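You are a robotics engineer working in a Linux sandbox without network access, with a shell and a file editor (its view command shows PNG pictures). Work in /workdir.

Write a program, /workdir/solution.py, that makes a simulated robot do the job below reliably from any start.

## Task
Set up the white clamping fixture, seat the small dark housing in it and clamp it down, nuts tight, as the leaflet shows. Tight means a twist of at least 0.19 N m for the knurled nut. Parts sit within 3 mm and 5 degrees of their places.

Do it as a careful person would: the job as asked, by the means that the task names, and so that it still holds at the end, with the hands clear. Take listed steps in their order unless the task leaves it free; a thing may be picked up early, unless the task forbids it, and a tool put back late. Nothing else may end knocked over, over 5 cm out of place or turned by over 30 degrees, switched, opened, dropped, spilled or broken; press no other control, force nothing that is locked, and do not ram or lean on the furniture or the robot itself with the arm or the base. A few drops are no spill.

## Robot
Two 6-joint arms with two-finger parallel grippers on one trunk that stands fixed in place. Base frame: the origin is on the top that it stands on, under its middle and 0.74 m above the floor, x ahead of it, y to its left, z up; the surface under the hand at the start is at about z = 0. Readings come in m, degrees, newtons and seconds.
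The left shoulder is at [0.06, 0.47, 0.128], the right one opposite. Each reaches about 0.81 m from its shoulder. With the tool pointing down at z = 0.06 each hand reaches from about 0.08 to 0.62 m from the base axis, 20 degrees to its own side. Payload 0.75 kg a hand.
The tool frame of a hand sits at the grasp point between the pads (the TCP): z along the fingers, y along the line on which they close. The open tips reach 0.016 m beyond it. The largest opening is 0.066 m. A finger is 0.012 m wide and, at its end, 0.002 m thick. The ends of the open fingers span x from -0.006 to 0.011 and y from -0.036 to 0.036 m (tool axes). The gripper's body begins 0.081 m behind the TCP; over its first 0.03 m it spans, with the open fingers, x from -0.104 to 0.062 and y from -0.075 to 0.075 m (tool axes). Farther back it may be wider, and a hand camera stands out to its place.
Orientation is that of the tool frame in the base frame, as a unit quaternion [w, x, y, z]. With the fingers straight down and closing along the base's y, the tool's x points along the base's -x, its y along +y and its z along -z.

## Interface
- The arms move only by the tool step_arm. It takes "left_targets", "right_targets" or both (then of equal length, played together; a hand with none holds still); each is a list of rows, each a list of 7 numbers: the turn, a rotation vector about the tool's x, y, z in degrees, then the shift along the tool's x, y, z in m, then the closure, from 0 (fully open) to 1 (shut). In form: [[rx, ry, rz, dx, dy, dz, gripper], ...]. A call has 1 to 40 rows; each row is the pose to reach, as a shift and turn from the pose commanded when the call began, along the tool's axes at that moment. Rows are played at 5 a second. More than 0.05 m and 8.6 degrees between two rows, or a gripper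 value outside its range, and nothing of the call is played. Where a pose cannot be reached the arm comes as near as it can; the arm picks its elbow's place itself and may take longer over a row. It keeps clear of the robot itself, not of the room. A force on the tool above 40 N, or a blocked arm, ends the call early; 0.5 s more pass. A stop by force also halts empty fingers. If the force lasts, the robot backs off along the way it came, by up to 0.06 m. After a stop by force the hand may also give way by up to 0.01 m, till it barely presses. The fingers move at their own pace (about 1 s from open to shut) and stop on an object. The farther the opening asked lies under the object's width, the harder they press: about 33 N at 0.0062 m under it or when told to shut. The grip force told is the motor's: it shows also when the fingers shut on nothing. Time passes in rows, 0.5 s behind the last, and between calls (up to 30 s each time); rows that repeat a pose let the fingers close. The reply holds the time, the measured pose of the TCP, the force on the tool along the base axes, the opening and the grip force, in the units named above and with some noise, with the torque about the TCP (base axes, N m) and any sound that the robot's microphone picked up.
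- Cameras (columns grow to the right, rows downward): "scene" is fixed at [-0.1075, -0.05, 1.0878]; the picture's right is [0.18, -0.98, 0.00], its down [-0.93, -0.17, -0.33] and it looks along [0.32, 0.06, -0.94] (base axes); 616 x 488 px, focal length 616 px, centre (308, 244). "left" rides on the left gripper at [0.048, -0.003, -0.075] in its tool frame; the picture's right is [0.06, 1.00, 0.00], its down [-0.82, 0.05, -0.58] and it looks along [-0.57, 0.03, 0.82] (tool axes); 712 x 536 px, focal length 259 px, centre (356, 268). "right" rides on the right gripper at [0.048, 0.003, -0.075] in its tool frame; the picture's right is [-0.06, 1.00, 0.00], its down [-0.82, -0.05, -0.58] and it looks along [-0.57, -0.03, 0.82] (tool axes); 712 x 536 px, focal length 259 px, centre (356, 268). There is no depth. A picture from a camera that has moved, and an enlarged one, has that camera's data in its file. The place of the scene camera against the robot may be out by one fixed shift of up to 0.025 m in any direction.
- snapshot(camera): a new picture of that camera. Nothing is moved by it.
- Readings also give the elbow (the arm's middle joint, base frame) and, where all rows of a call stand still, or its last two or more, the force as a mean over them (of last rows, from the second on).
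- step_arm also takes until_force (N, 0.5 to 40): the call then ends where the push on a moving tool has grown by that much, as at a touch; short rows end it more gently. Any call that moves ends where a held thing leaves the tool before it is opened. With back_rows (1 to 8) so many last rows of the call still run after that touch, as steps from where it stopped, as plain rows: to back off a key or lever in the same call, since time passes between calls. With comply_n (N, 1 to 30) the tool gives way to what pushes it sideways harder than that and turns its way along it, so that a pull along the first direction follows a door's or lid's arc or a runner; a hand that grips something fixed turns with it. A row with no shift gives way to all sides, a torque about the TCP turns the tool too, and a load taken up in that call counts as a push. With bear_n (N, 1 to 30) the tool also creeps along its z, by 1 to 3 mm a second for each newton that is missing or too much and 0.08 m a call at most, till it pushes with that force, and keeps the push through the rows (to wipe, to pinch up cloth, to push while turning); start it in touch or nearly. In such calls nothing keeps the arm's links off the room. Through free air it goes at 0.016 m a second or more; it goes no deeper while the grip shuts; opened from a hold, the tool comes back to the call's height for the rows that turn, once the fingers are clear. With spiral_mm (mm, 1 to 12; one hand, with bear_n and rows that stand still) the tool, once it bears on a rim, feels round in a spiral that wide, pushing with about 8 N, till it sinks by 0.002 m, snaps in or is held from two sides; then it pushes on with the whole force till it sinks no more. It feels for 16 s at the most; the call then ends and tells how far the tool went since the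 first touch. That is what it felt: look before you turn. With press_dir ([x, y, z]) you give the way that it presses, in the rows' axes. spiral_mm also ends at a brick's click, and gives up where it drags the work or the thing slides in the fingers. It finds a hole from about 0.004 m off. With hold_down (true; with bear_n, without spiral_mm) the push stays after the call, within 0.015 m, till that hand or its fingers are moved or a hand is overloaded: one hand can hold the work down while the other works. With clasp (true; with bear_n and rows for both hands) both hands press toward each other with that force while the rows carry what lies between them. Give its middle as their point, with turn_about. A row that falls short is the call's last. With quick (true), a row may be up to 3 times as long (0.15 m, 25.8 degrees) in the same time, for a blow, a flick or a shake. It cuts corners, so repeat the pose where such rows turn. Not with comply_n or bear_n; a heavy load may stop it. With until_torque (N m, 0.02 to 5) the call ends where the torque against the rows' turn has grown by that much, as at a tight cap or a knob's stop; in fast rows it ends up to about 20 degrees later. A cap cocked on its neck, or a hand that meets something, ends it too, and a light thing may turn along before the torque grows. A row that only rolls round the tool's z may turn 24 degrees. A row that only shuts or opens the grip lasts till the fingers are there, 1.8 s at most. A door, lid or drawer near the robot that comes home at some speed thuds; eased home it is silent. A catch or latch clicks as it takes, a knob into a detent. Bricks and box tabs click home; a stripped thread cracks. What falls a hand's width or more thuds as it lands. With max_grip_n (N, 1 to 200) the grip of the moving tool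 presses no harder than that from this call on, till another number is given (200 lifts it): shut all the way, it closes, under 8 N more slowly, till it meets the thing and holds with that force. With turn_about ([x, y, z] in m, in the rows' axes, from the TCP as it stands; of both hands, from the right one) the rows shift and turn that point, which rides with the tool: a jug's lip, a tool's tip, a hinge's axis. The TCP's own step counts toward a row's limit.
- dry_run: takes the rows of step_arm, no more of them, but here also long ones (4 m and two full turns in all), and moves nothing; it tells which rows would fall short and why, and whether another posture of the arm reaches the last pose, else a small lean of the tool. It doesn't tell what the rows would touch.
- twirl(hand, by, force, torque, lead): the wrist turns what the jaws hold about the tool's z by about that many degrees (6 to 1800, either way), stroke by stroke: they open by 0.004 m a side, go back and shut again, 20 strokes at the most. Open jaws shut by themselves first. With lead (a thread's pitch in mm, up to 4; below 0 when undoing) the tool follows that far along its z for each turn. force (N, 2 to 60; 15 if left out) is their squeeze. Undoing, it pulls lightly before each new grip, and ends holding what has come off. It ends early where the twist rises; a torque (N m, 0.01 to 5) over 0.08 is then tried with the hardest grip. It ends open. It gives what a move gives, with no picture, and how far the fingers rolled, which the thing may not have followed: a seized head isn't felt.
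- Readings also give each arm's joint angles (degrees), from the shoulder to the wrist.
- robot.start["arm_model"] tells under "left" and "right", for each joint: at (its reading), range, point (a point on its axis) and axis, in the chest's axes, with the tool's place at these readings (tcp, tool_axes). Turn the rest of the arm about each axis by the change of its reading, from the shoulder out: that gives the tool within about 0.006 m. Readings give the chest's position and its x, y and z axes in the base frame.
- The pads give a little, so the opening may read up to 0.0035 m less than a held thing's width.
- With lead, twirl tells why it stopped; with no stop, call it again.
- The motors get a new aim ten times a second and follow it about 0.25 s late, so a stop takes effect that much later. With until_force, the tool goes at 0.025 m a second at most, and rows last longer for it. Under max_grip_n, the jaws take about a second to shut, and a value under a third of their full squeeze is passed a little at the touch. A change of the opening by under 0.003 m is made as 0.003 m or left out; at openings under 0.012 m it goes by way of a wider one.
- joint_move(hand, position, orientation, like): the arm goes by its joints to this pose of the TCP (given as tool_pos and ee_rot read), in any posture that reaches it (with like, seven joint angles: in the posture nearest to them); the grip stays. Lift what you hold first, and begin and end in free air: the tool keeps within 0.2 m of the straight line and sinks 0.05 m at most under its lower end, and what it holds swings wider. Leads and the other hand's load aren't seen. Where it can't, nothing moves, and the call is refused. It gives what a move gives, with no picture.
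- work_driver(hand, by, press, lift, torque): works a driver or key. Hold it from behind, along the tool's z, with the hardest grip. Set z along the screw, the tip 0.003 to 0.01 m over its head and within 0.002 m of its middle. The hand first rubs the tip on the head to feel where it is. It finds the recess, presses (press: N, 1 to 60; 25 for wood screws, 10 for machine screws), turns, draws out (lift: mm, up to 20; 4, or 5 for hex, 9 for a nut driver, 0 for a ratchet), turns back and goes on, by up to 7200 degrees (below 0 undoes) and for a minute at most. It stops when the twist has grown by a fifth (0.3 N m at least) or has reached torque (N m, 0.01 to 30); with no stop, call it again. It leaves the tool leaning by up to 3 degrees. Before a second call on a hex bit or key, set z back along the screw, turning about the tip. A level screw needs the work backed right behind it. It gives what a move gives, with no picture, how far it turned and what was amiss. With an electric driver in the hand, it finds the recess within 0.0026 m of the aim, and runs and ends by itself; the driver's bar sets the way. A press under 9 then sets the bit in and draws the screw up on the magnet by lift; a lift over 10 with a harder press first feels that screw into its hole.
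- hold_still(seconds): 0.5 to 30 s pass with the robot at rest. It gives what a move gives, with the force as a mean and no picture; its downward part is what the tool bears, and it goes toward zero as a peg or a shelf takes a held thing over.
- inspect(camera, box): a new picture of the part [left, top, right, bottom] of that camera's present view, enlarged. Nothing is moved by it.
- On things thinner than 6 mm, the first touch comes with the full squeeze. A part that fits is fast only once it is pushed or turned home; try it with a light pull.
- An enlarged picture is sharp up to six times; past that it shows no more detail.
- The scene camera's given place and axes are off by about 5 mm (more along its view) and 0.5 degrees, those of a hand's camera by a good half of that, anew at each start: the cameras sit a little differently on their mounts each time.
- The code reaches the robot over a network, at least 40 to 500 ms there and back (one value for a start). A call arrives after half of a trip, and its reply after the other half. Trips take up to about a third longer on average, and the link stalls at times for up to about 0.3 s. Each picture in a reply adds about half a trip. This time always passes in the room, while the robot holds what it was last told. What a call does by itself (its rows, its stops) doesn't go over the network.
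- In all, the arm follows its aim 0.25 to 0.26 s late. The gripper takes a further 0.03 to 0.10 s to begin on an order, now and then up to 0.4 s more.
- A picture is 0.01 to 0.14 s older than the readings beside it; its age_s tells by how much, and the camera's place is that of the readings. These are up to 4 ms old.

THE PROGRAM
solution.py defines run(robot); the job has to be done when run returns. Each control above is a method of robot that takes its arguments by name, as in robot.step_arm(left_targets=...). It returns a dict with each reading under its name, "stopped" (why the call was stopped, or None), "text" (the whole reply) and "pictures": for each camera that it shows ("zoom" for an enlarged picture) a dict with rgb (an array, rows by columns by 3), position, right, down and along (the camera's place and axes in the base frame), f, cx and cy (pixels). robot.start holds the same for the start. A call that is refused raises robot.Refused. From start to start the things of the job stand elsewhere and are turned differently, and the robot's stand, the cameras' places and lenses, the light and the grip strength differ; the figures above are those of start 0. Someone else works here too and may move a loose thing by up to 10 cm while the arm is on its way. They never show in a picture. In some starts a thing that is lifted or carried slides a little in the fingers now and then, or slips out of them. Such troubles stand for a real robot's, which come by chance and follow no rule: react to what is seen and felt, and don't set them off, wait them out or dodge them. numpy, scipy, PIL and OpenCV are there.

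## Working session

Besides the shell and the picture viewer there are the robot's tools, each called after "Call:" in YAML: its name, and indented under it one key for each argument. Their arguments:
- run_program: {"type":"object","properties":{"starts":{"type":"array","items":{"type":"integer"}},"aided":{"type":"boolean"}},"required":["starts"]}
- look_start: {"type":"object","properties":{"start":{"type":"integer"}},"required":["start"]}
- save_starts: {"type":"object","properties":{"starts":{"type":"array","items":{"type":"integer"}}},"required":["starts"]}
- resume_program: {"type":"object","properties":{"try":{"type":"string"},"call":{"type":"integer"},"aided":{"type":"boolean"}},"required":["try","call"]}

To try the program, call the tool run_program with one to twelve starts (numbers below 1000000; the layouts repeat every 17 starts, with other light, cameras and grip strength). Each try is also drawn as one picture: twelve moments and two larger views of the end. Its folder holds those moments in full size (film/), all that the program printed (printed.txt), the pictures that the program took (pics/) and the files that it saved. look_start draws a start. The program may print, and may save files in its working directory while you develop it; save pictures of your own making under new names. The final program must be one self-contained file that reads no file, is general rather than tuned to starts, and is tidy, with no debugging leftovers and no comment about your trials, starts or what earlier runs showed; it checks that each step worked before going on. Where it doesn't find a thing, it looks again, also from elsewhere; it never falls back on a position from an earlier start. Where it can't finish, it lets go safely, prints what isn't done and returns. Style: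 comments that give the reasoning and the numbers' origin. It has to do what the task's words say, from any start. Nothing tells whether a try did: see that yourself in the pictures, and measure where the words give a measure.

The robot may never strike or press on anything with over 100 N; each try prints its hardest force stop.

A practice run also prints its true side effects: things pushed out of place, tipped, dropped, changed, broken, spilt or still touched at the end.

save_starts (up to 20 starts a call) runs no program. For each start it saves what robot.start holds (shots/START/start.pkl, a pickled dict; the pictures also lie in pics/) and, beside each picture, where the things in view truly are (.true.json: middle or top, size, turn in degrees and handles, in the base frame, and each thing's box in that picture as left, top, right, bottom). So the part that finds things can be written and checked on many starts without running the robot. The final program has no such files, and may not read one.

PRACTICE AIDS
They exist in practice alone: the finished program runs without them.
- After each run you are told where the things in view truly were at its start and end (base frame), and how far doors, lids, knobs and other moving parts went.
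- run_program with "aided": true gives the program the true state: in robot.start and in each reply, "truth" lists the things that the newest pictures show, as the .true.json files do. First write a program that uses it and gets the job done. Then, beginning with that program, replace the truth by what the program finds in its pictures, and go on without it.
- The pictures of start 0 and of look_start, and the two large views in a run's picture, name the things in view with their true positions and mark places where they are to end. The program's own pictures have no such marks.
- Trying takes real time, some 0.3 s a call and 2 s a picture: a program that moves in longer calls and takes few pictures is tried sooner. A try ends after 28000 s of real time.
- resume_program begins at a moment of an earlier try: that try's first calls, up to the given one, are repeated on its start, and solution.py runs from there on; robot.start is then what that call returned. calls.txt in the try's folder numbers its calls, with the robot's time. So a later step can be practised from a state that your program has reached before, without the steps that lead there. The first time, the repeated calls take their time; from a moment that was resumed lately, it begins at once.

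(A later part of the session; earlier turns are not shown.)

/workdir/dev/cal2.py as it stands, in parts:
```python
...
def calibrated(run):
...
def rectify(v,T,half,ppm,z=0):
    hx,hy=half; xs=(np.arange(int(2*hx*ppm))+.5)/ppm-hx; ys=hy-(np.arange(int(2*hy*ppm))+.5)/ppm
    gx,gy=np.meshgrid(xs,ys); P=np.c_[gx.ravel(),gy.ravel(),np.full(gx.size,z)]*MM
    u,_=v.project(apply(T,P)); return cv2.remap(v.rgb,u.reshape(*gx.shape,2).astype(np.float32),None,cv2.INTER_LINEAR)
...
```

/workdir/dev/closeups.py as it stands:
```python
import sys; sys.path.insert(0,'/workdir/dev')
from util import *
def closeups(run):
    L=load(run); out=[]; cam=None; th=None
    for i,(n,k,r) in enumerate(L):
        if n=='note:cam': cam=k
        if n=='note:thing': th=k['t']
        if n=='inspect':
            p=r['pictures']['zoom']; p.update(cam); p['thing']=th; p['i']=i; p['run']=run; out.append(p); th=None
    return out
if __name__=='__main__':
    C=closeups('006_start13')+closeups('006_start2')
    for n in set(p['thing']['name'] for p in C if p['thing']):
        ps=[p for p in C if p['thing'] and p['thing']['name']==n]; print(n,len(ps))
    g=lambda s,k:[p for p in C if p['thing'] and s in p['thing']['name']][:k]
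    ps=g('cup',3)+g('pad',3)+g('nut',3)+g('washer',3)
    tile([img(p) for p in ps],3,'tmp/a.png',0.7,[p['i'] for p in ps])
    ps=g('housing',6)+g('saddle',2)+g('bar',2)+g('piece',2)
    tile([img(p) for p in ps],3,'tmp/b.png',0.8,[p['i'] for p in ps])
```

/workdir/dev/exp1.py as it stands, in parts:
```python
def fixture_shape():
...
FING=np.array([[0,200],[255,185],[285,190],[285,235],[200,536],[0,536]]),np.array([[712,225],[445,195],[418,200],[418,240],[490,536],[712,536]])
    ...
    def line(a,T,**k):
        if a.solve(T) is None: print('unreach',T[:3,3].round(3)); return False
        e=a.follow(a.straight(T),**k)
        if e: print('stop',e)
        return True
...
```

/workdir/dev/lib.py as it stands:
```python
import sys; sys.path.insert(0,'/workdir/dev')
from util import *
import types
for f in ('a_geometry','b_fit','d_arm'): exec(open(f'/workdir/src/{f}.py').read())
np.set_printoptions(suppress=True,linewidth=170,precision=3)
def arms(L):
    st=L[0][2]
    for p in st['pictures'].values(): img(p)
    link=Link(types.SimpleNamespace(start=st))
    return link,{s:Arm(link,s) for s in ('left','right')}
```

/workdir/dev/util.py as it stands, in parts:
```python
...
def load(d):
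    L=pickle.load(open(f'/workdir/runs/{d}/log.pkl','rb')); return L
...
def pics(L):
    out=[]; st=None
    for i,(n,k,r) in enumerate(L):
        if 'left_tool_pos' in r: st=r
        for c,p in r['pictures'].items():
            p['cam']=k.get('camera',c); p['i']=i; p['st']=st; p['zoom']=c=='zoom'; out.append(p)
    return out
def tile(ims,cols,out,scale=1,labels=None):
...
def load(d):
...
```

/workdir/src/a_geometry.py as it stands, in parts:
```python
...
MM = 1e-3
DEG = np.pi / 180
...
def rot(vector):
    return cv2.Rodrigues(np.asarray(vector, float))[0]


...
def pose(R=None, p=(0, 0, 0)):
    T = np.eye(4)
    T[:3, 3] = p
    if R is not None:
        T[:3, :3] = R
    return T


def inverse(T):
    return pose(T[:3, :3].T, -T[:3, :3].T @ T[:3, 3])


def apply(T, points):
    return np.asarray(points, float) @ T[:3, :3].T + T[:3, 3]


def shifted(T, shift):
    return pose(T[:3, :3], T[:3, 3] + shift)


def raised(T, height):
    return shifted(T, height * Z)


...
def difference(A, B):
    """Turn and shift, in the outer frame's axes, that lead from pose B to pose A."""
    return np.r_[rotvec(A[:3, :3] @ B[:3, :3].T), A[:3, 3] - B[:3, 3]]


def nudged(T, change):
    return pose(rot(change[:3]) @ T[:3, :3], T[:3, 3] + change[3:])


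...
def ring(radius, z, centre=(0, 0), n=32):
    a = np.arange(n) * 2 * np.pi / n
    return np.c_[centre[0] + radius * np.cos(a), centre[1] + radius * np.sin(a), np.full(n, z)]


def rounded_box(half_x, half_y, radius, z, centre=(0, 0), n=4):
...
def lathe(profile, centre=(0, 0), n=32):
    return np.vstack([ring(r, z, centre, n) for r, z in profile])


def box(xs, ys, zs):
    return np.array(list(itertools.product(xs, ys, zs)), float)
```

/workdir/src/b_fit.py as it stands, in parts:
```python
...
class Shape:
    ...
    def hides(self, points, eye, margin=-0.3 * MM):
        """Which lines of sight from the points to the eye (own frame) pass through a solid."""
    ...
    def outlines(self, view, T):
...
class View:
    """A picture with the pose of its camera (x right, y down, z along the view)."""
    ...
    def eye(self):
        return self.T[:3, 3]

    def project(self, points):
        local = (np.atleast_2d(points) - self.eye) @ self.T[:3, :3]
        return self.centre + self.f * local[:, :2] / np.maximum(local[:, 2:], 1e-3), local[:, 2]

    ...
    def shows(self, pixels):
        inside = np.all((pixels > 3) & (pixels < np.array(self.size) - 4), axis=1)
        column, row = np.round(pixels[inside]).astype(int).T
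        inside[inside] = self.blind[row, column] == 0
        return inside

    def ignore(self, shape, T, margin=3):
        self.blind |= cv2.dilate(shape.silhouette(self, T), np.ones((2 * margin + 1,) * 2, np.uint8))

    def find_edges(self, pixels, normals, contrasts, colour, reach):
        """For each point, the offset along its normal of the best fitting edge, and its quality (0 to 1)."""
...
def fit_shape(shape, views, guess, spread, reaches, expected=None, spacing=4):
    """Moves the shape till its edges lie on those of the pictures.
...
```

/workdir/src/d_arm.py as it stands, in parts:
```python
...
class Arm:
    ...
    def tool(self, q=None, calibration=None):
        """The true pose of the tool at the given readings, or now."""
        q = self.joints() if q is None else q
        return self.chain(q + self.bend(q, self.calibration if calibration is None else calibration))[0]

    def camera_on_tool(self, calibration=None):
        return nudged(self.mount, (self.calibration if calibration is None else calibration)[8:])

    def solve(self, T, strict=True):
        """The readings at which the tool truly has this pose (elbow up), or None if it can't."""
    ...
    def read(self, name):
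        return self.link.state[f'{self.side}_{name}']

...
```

View /workdir/tmp/a.png

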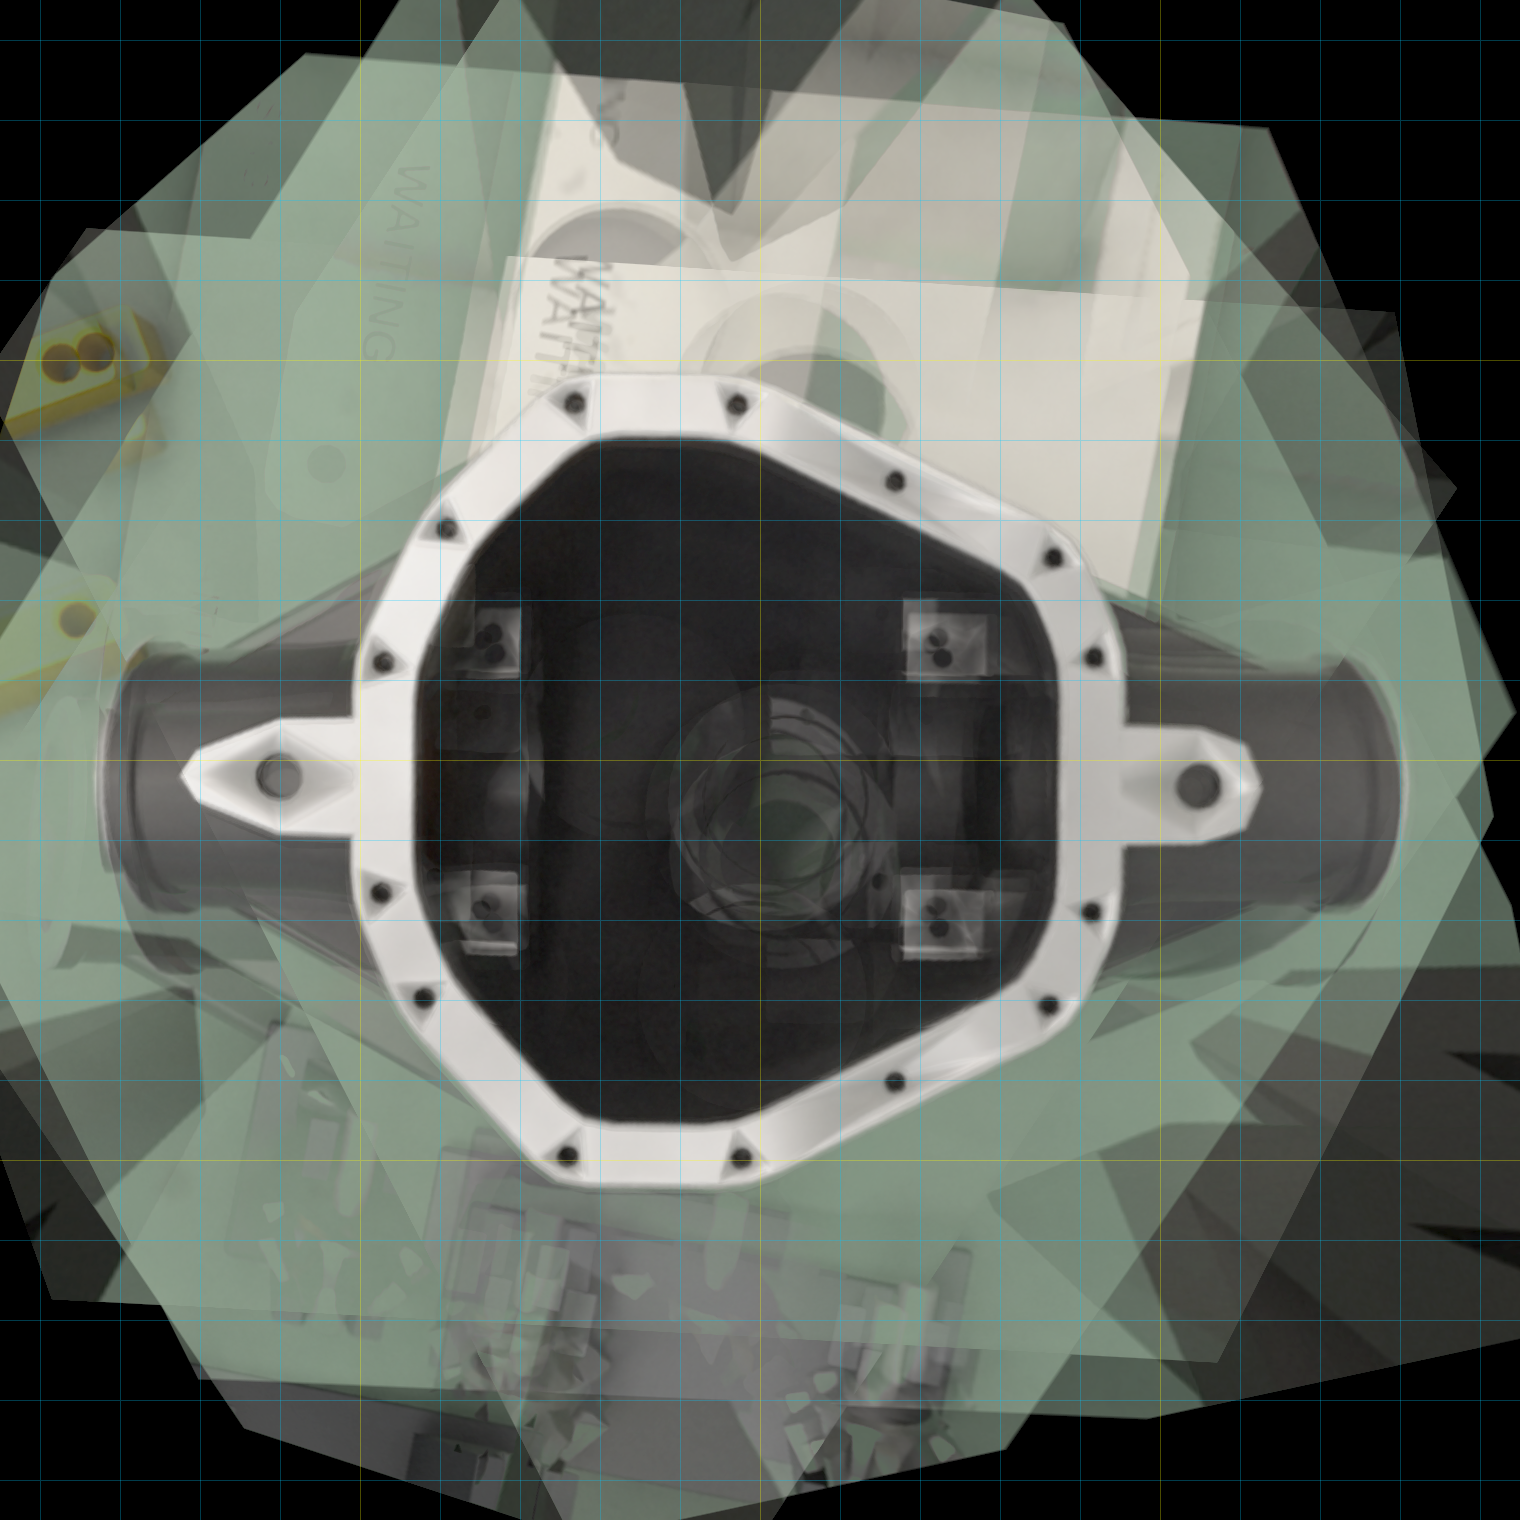

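View /workdir/tmp/b.png

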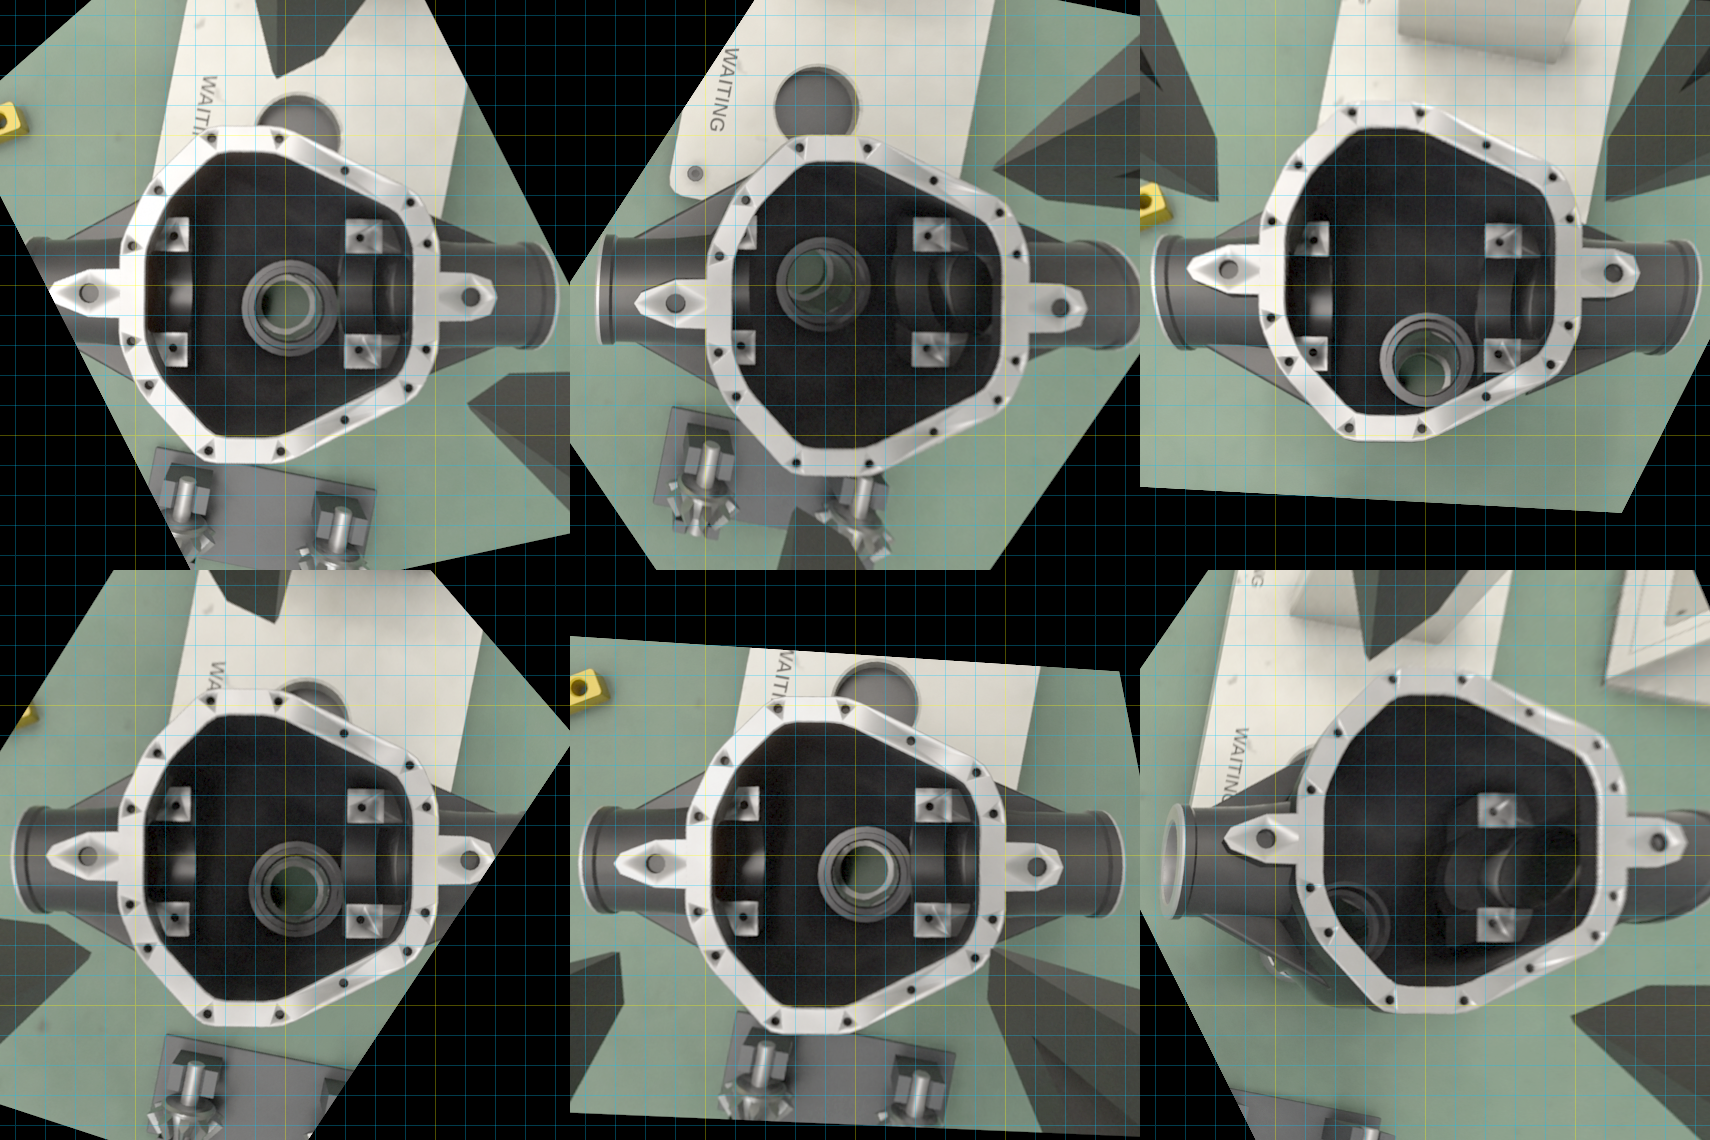

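```bash
cd /workdir; cat > dev/meas3.py <<'EOF'
from cal2 import *
S=Shape
def grid(im,half,ppm,step=10):
    im=im.copy()
    for k in range(-100,101,step):
        c=(255,255,0) if k%50==0 else (0,200,255)
        x=int(round((k+half[0])*ppm)); y=int(round((half[1]-k)*ppm)); o=im.copy()
        cv2.line(o,(x,0),(x,9999),c,1); cv2.line(o,(0,y),(9999,y),c,1); im=cv2.addWeighted(im,.7,o,.3,0)
    return im
g=lambda im:(255*(im/255.)**.5).astype(np.uint8)
C,TF,A=calibrated('006_start13')
ps=[p for p in C if p['thing'] and 'housing' in p['thing']['name']]; t=ps[0]['thing']
# flange outline read off the rectified picture (pixels at 8 per mm)
outer=np.array([(575,374),(745,376),(775,385),(1065,530),(1085,555),(1120,640),(1128,680),(1122,900),(1112,935),(1078,1015),(1055,1037),(770,1180),(742,1187),(565,1186),(545,1176),(400,1020),(360,930),(351,890),(353,680),(362,640),(415,520),(430,497),(550,385)])
inner=np.array([(615,435),(715,436),(750,445),(1010,574),(1030,595),(1052,645),(1060,690),(1057,885),(1049,925),(1028,968),(1008,990),(760,1115),(728,1124),(600,1123),(575,1112),(455,985),(424,920),(413,880),(415,685),(424,645),(462,565),(485,535),(585,445)])
mm=lambda P:np.c_[P[:,0]/8-95,95-P[:,1]/8]
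o,i=mm(outer),mm(inner)
T0=pose(rot(t['yaw']*DEG*Z),[t['centre'][0]+.002,t['centre'][1]+.002,0.001])
vs=[View(p,p['T']) for p in ps]
z3=lambda P,z:np.c_[P,np.full(len(P),z)]
sh=S([(box((0,1),(0,1),(0,1)),S.UNSEEN)],[(z3(o,120),Z,S.BRIGHT),(z3(i,120),Z,S.DARK)])
f=fit_shape(sh,vs,T0,[.05]*3+[.01]*3,(8,6,4,3,2)); print(f.support,difference(f.T,T0)/np.r_[[DEG]*3,[MM]*3])
for v in vs:
    h=fit_shape(sh,[v],f.T,[.002]*3+[.002]*3,(4,3,2)); v.T=f.T@inverse(h.T)@v.T; print(round(h.support,2),(difference(h.T,f.T)/np.r_[[DEG]*3,[MM]*3]).round(2))
T1=f.T@pose(rot(-0.55*DEG*Z),[-0.0005,-0.0026,0])
pickle.dump((T1,[v.T for v in vs]),open('tmp/h.pk','wb'))
R=[rectify(v,T1,(75,55),11,120) for v in vs]
cv2.imwrite('tmp/a.png',grid(g(np.median(R,0)),(75,55),11,5)[:,:,::-1])
ims=[]
for z in (0,20,35,50):
    ims+=[grid(g(rectify(vs[k],shifted(T1,T1[:3,:3]@[.008,-.008,0]),(30,30),5.5,z)),(30,30),5.5,5) for k in (0,1,2,4)]
    k=[5,1,2,2][len(ims)//4-1]; 
    ims.append(grid(g(rectify(vs[k],T1@pose(np.c_[Y,Z,X],[-.084 if z<30 else [.084,-.084][z>40],0,.1]),(30,30),5.5,0)),(30,30),5.5,5)) if z==0 else ims.append(ims[-1]*0)
tile(ims,5,'tmp/b.png')
EOF
python dev/meas3.py
```

```text
0.5573505654281099 [ 0.241 -0.152 -0.233  0.423  0.455 -0.759]
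0.55 [ 0.01 -0.01  0.06 -0.11 -0.06  0.26]
0.75 [ 0.02 -0.02  0.04 -0.04  0.2   0.51]
0.57 [-0.06 -0.02  0.02 -0.08 -0.39 -0.1 ]
0.62 [-0.    0.    0.04  0.17  0.25  0.19]
0.57 [-0.01  0.    0.06 -0.42  0.16 -0.21]
0.76 [-0.02 -0.05  0.01  0.34  0.02 -0.43]
```

View /workdir/tmp/a.png

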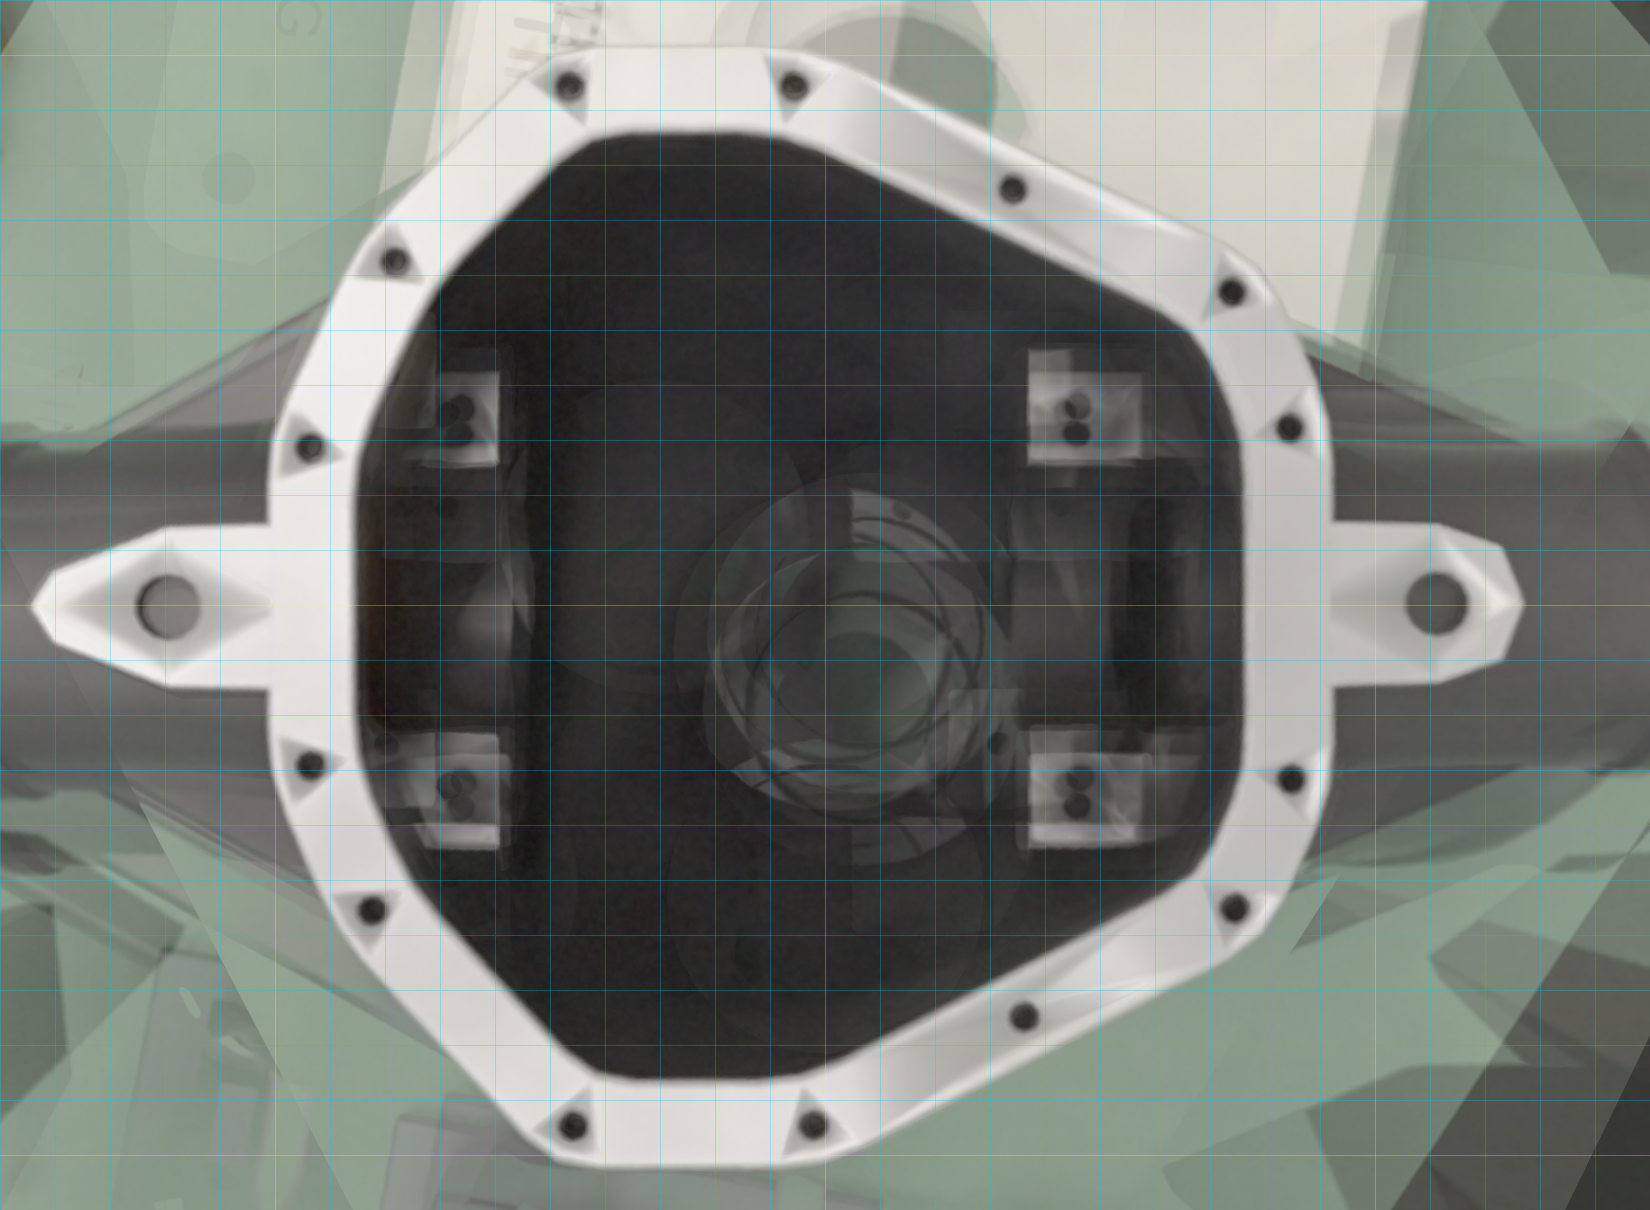

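View /workdir/tmp/b.png

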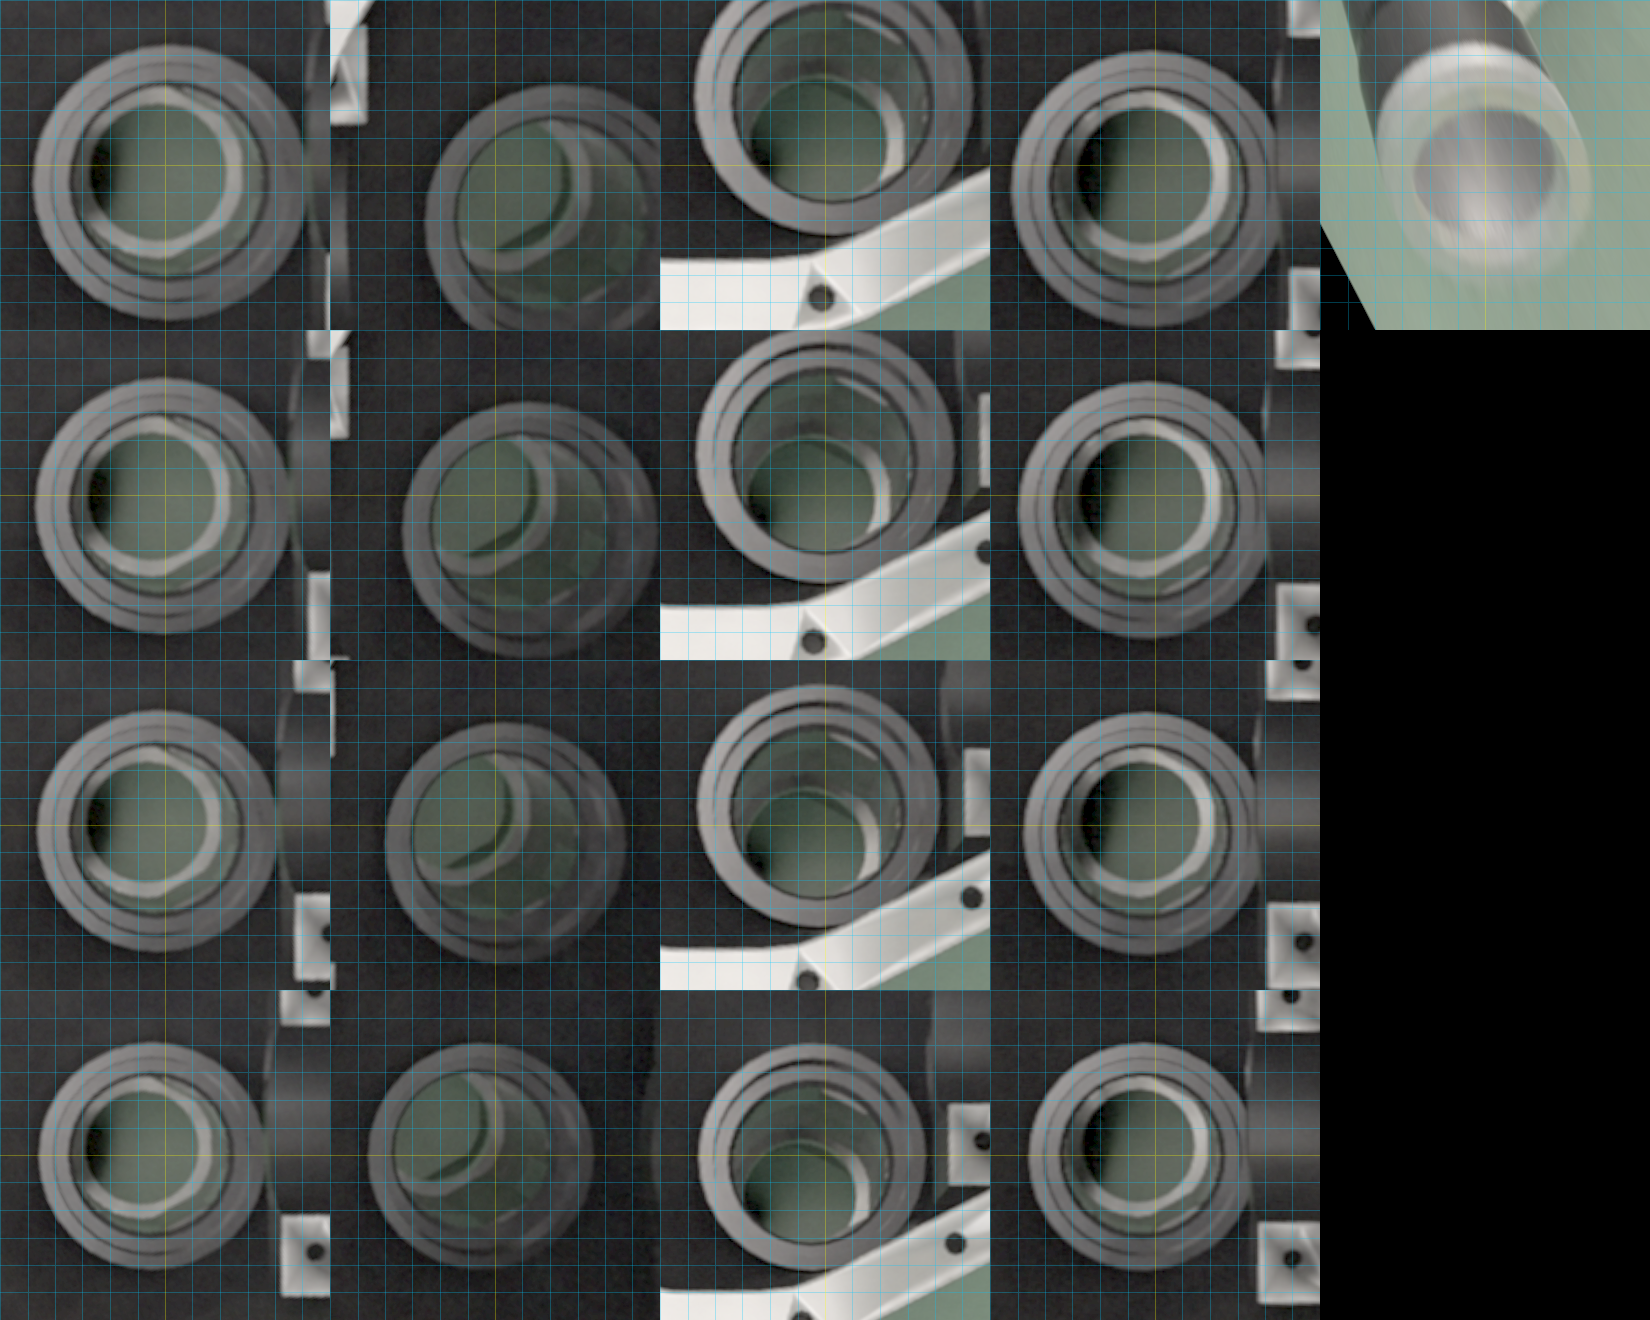

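```bash
cd /workdir; cat > dev/meas4.py <<'EOF'
from cal2 import *
S=Shape
exec(open('dev/exp1.py').read().split('def run')[0])
C,TF,A=calibrated('006_start13'); fix=fixture_shape()
ps=[p for p in C if p['thing'] is None]
ims=[]
for k in (0,2,4,6):
    wide,zm=ps[k],ps[k+1]; v=View(wide,wide['T'])
    for f in FING: cv2.fillPoly(v.blind,[f],1)
    f=fit_shape(fix,[v],TF,[.01]*3+[.004]*3,(8,5,3,2)); T=TF@inverse(f.T)@v.T
    print(f.support,(difference(f.T,TF)/np.r_[[DEG]*3,[MM]*3]).round(2))
    z=View(zm,T); im=z.rgb.copy(); sx=-1 if k<4 else 1
    for h,r in ((150,4),(160,4),(170,4)):
        u,_=z.project(apply(TF,ring(r,h,(29*sx,78))*MM)); cv2.polylines(im,[np.round(u*16).astype(np.int32)],True,(255,255,0),1,cv2.LINE_AA,4)
    ims.append(im)
tile(ims,2,'tmp/a.png')
EOF
python dev/meas4.py
```

```text
0.9038461538461539 [-0.11  0.01  0.09  0.64 -0.7   0.29]
0.9301745635910225 [-0.    0.02  0.04  0.18 -0.75 -0.04]
0.900398406374502 [-0.03  0.    0.1   0.22 -0.34  0.32]
0.8857142857142857 [-0.1  -0.18  0.01  0.8  -1.02 -0.03]
```

View /workdir/tmp/a.png

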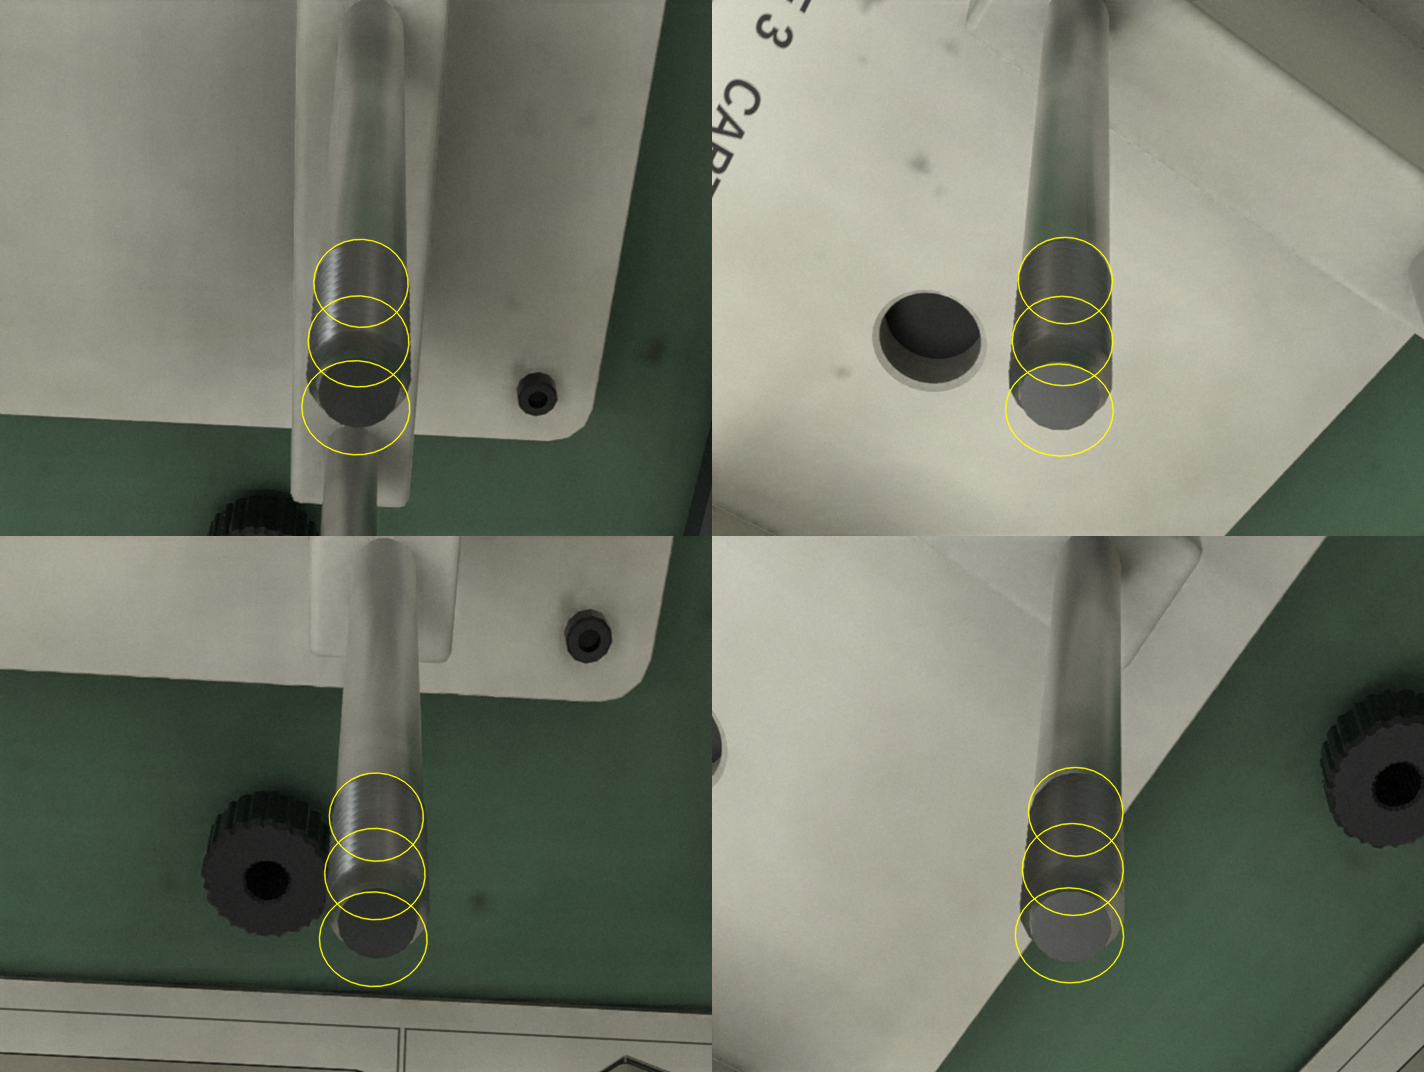

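```bash
cd /workdir; cat > dev/geofit.py <<'EOF'
from cal2 import *
S=Shape
def geofit(make,G,views,Ts,free,reaches,spacing=4,prior=(.01,.01,.01,.005,.005,.005)):
    for reach in reaches:
        sh=make(G); D=[]
        for k in free:
            g=dict(G); g[k]+=.01; s=make(g); D.append(([(a[0]-b[0])/.01 for a,b in zip(s.solids,sh.solids)],[(a[0]-b[0])/.01 for a,b in zip(s.rims,sh.rims)]))
        items=[(c,np.stack([d[0][i] for d in D],2)) for i,(c,_) in enumerate(sh.solids)]+[(r[0],np.stack([d[1][i] for d in D],2)) for i,r in enumerate(sh.rims)]
        V=np.vstack([i[0] for i in items]); dV=np.vstack([i[1] for i in items]); rows=[]
        for v,T in zip(views,Ts):
            P,U,N,K,dP=[],[],[],[],[]
            for line,pix,con in sh.outlines(v,T):
                idx=np.linalg.norm(line[:,None]-V[None],axis=2).argmin(1); d=dV[idx]
                sides=np.roll(pix,-1,0)-pix; ln=np.linalg.norm(sides,axis=1)+1e-9; run=np.r_[0,np.cumsum(ln)]; n=int(np.clip(run[-1]/spacing,12,1500)); at=(np.arange(n)+.5)*run[-1]/n; k=np.searchsorted(run,at)-1; s=((at-run[k])/ln[k])[:,None]
                P.append(line[k]+s*(np.roll(line,-1,0)-line)[k]); dP.append(d[k]+s[:,:,None]*(np.roll(d,-1,0)-d)[k]); N.append(np.c_[sides[k,1],-sides[k,0]]/ln[k,None]); K.append(np.full(n,con))
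            P,N,K,dP=map(np.concatenate,(P,N,K,dP)); U,_=v.project(apply(T,P)); keep=v.shows(U); keep[keep]=~sh.hides(P[keep],apply(inverse(T),v.eye))
            P,U,N,K,dP=[a[keep] for a in (P,U,N,K,dP)]; off,q=v.find_edges(U,N,K,None,reach)
            W=apply(T,P); loc=(W-v.eye)@v.T[:3,:3]; pull=(np.c_[N,-(N*loc[:,:2]).sum(1)/loc[:,2]]*v.f/loc[:,2:])@v.T[:3,:3].T
            rows.append([np.c_[np.cross(W-T[:3,3],pull),pull],np.einsum('ni,nik->nk',pull@T[:3,:3],dP),off,q,np.zeros(6),U,N])
        xg=np.zeros(len(free))
        for it in range(7):
            sc=max(reach*.7**it,reach/4,.6); A=np.eye(len(free))*.2; b=np.zeros(len(free)); Ks=[]
            for Jc,Jg,off,q,x,_,_ in rows:
                w=q**2/(1+((off-Jc@x-Jg@xg)/sc)**2)**2; H=np.linalg.inv(Jc.T@(Jc*w[:,None])+np.diag(np.array(prior)**-2.)); B=Jc.T@(Jg*w[:,None]); e=Jc.T@(w*off)
                A+=Jg.T@(Jg*w[:,None])-B.T@H@B; b+=Jg.T@(w*off)-B.T@H@e; Ks.append((H,B,e))
            xg=np.linalg.solve(A,b)
            for r,(H,B,e) in zip(rows,Ks): r[4]=H@(e-B@xg)
        for i,r in enumerate(rows): Ts[i]=nudged(Ts[i],r[4])
        for k,x in zip(free,xg): G[k]+=x
    sd=np.sqrt(np.diag(np.linalg.inv(A)))
    print(' '.join(f'{k}={G[k]:.2f}({s:.2f})' for k,s in zip(free,sd)))
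    return rows
def overlay(v,r):
    im=v.rgb.copy(); Jc,Jg,off,q,x,U,N=r
    for u,o,k in zip(U,off,q): cv2.circle(im,tuple(np.round(u*16).astype(int)),12,(0,255,0) if k>.3 and abs(o)<1 else (255,0,0),-1,cv2.LINE_AA,4)
    return im
def fixture(G):
    g=types.SimpleNamespace(**G); cy,hy=(g.y0+g.y1)/2,(g.y1-g.y0)/2
    so=[(np.vstack([rounded_box(70,hy,8,z,(0,cy)) for z in (0,19.4)]),S.UNSEEN)]
    for sx in (-1,1):
        for y in (g.by0,g.by1): so.append((lathe([(g.br,20),(g.br,g.bh)],(g.bx*sx,y),16),S.DARK))
    for sy in (-1,1):
        so.append((box((-g.kx,g.kx),(sy*g.sy-g.ky,sy*g.sy+g.ky),(20,g.kz)),S.ANY))
        for sx in (-1,1):
            so.append((lathe([(g.r1,g.kz),(g.r1,g.z1+.5)],(g.sx*sx,g.sy*sy),16),S.ANY))
            so.append((lathe([(g.r2,g.z1),(g.r2,g.z2),(g.r3,g.z3)],(g.sx*sx,g.sy*sy),16),S.ANY))
    return S(so,[(rounded_box(g.px,hy,g.pr,20,(0,cy)),Z,S.BRIGHT),(ring(g.hr,19.3,(g.hx,g.hy)),Z,S.DARK),(ring(g.wr,19.3,(g.wx,g.wy)),Z,S.DARK)])
if __name__=='__main__':
    exec(open('dev/exp1.py').read().split('def run')[0])
    G=dict(px=70,pr=8,y0=-224.,y1=126.,by0=-212,by1=114,bx=58,br=3.5,bh=22.6,kx=40,ky=8.7,kz=89,sx=29,sy=78,r1=3.75,r2=4.1,r3=3.1,z1=154,z2=169.5,z3=172,hr=9.9,hx=-8.3,hy=-8.2,wr=20.7,wx=-5.6,wy=-168.3)
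    views,Ts=[],[]
    for run in ('006_start13','006_start2'):
        C,TF,A=calibrated(run); L=load(run); TF=raised(TF,-.004)
        hous=S([(box((-85,85),(-52,52),(0,128)),S.UNSEEN)]); t=[t for t in L[0][2]['truth'] if 'housing' in t['name']][0]
        for p in pics(L):
            if p['zoom'] or p['cam']=='scene' or p['i']==0: continue
            a=A[p['cam']]; a.link.state=p['st']; img(p); v=View(p,a.tool()@a.camera_on_tool())
            for f in FING: cv2.fillPoly(v.blind,[f],1)
            v.ignore(hous,pose(rot(t['yaw']*DEG*Z),[*t['centre'][:2],0])); views.append(v); Ts.append(TF)
        ps=[p for p in C if p['thing'] is None and p['f']>1000 and abs(p['p'][2]-.15)<.02]
        for p in ps: views.append(View(p,p['T'])); Ts.append(TF)
    sh=fixture(G)
    fs=[fit_shape(sh,[v],T,[.01]*3+[.004]*3,(8,6,4,3) if v.f<500 else (20,12,8,5)) for v,T in zip(views,Ts)]
    print([round(f.support,1) for f in fs]); ok=[i for i,f in enumerate(fs) if f.support>.45]
    views=[views[i] for i in ok]; Ts=[fs[i].T for i in ok]
    rows=geofit(fixture,G,views,Ts,[k for k in G if k!='px'],(5,4,4,3,3,2,2))
    tile([overlay(views[i],rows[i]) for i in (0,2,4,9,17,20)],3,'tmp/a.png',.8)
EOF
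time python dev/geofit.py
```

```text
[np.float64(0.9), np.float64(0.9), np.float64(1.0), np.float64(0.9), np.float64(0.8), np.float64(0.9), np.float64(0.9), np.float64(0.9), np.float64(1.0), np.float64(0.9), np.float64(0.9), np.float64(0.9), np.float64(0.8), np.float64(0.9), np.float64(0.8), np.float64(0.9), np.float64(0.9), np.float64(0.9), np.float64(0.9), np.float64(0.9), np.float64(0.8), np.float64(0.9), np.float64(0.8), np.float64(0.8), 0.0, np.float64(1.0), np.float64(1.0), np.float64(1.0), np.float64(0.9), np.float64(1.0), np.float64(1.0), np.float64(1.0), np.float64(1.0), np.float64(0.9), np.float64(0.9), np.float64(1.0), np.float64(0.9), np.float64(0.9), np.float64(0.8), np.float64(0.9), np.float64(0.8), np.float64(0.9), np.float64(0.9), np.float64(0.9)]
pr=8.04(0.15) y0=-226.17(1.09) y1=126.04(0.06) by0=-212.00(2.24) by1=113.97(0.10) bx=57.87(0.08) br=3.49(0.07) bh=23.01(0.29) kx=39.88(0.03) ky=8.96(0.01) kz=89.00(0.10) sx=28.96(0.03) sy=77.93(0.04) r1=3.81(0.01) r2=3.98(0.01) r3=2.94(0.06) z1=155.18(0.16) z2=170.48(0.16) z3=172.90(0.18) hr=10.11(0.02) hx=-7.93(0.04) hy=-8.29(0.04) wr=20.79(0.17) wx=-5.07(0.18) wy=-168.97(0.29)
real	0m14.084s
user	0m13.601s
sys	0m0.624s
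```

View /workdir/tmp/a.png

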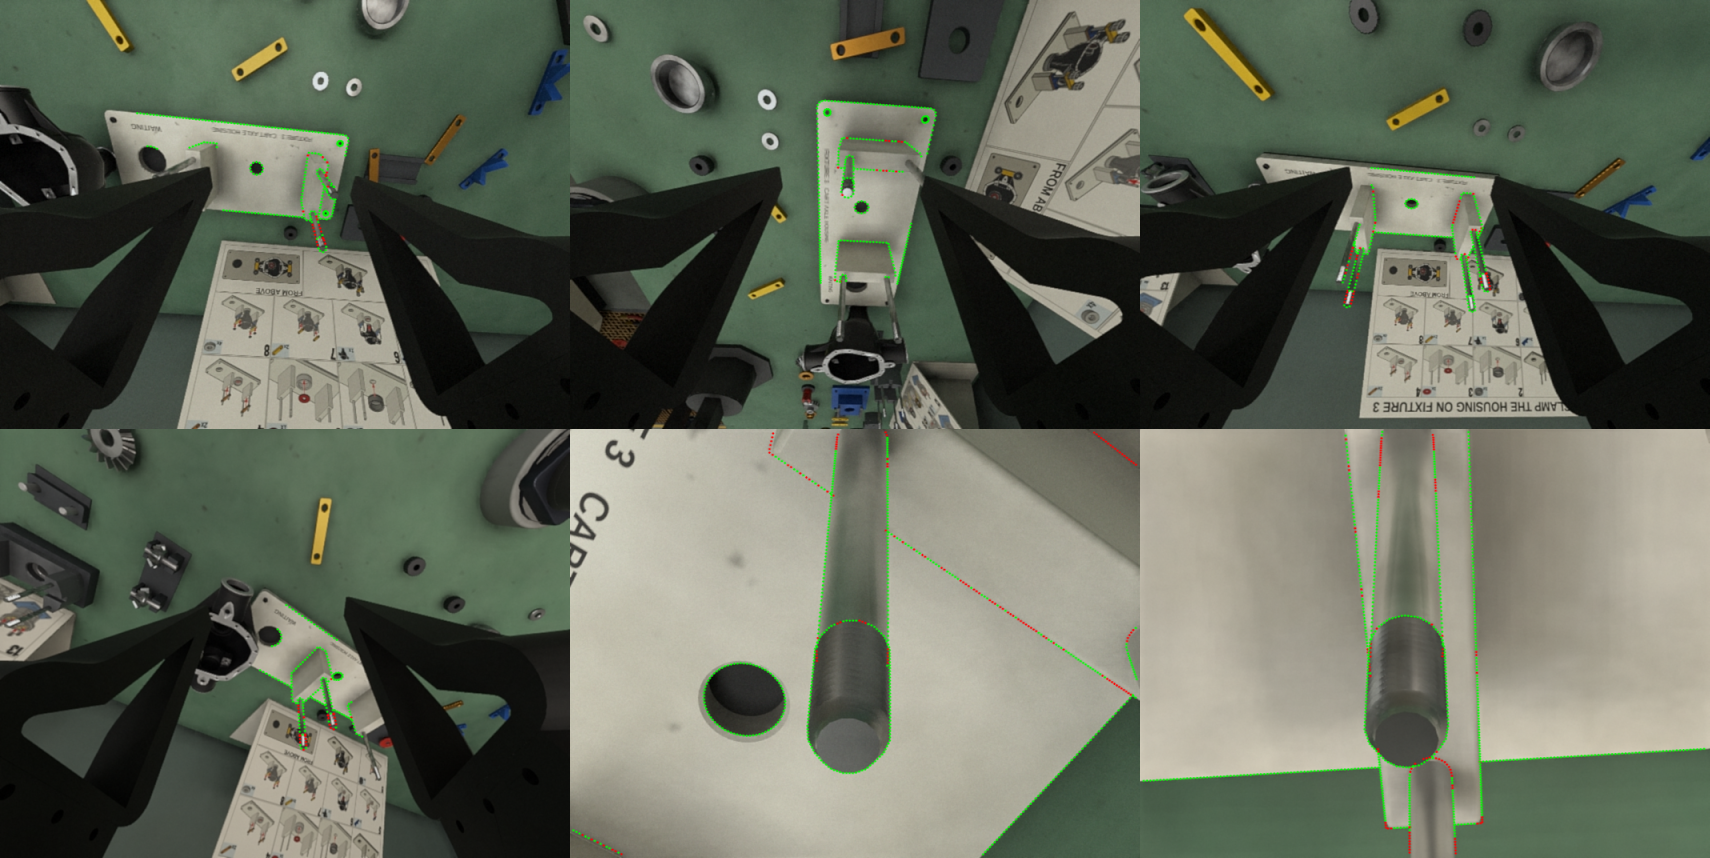

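```bash
cd /workdir; cat > dev/fing1.py <<'EOF'
from cal2 import *
C,TF,A=calibrated('006_start13'); L=load('006_start13')
ps=[p for p in C if p['thing'] is None][8:14]
g=lambda im:(255*np.clip(im/160.,0,1)**.45).astype(np.uint8)
for p in ps:
    st=[r for n,k,r in L[:p['i']] if 'left_finger_gap' in r][-1]; print(p['i'],p['f'],p['cx'],p['cy'],st['left_finger_gap'])
ims=[]
for k in (0,2,4):
    im=cv2.resize(g(ps[k]['rgb']),None,fx=2,fy=2,interpolation=cv2.INTER_CUBIC)[380:]
    ims.append(im)
tile(ims,1,'tmp/a.png')
tile([g(ps[k]['rgb']) for k in (1,3,5)],2,'tmp/b.png')
EOF
python dev/fing1.py
```

```text
205 259.1 356.0 268.0 0.0
207 1281.3 370.8 376.8 0.0
210 259.1 356.0 268.0 0.026
212 1281.3 370.8 376.8 0.026
215 259.1 356.0 268.0 0.0659
217 708.6 365.6 328.2 0.0659
```

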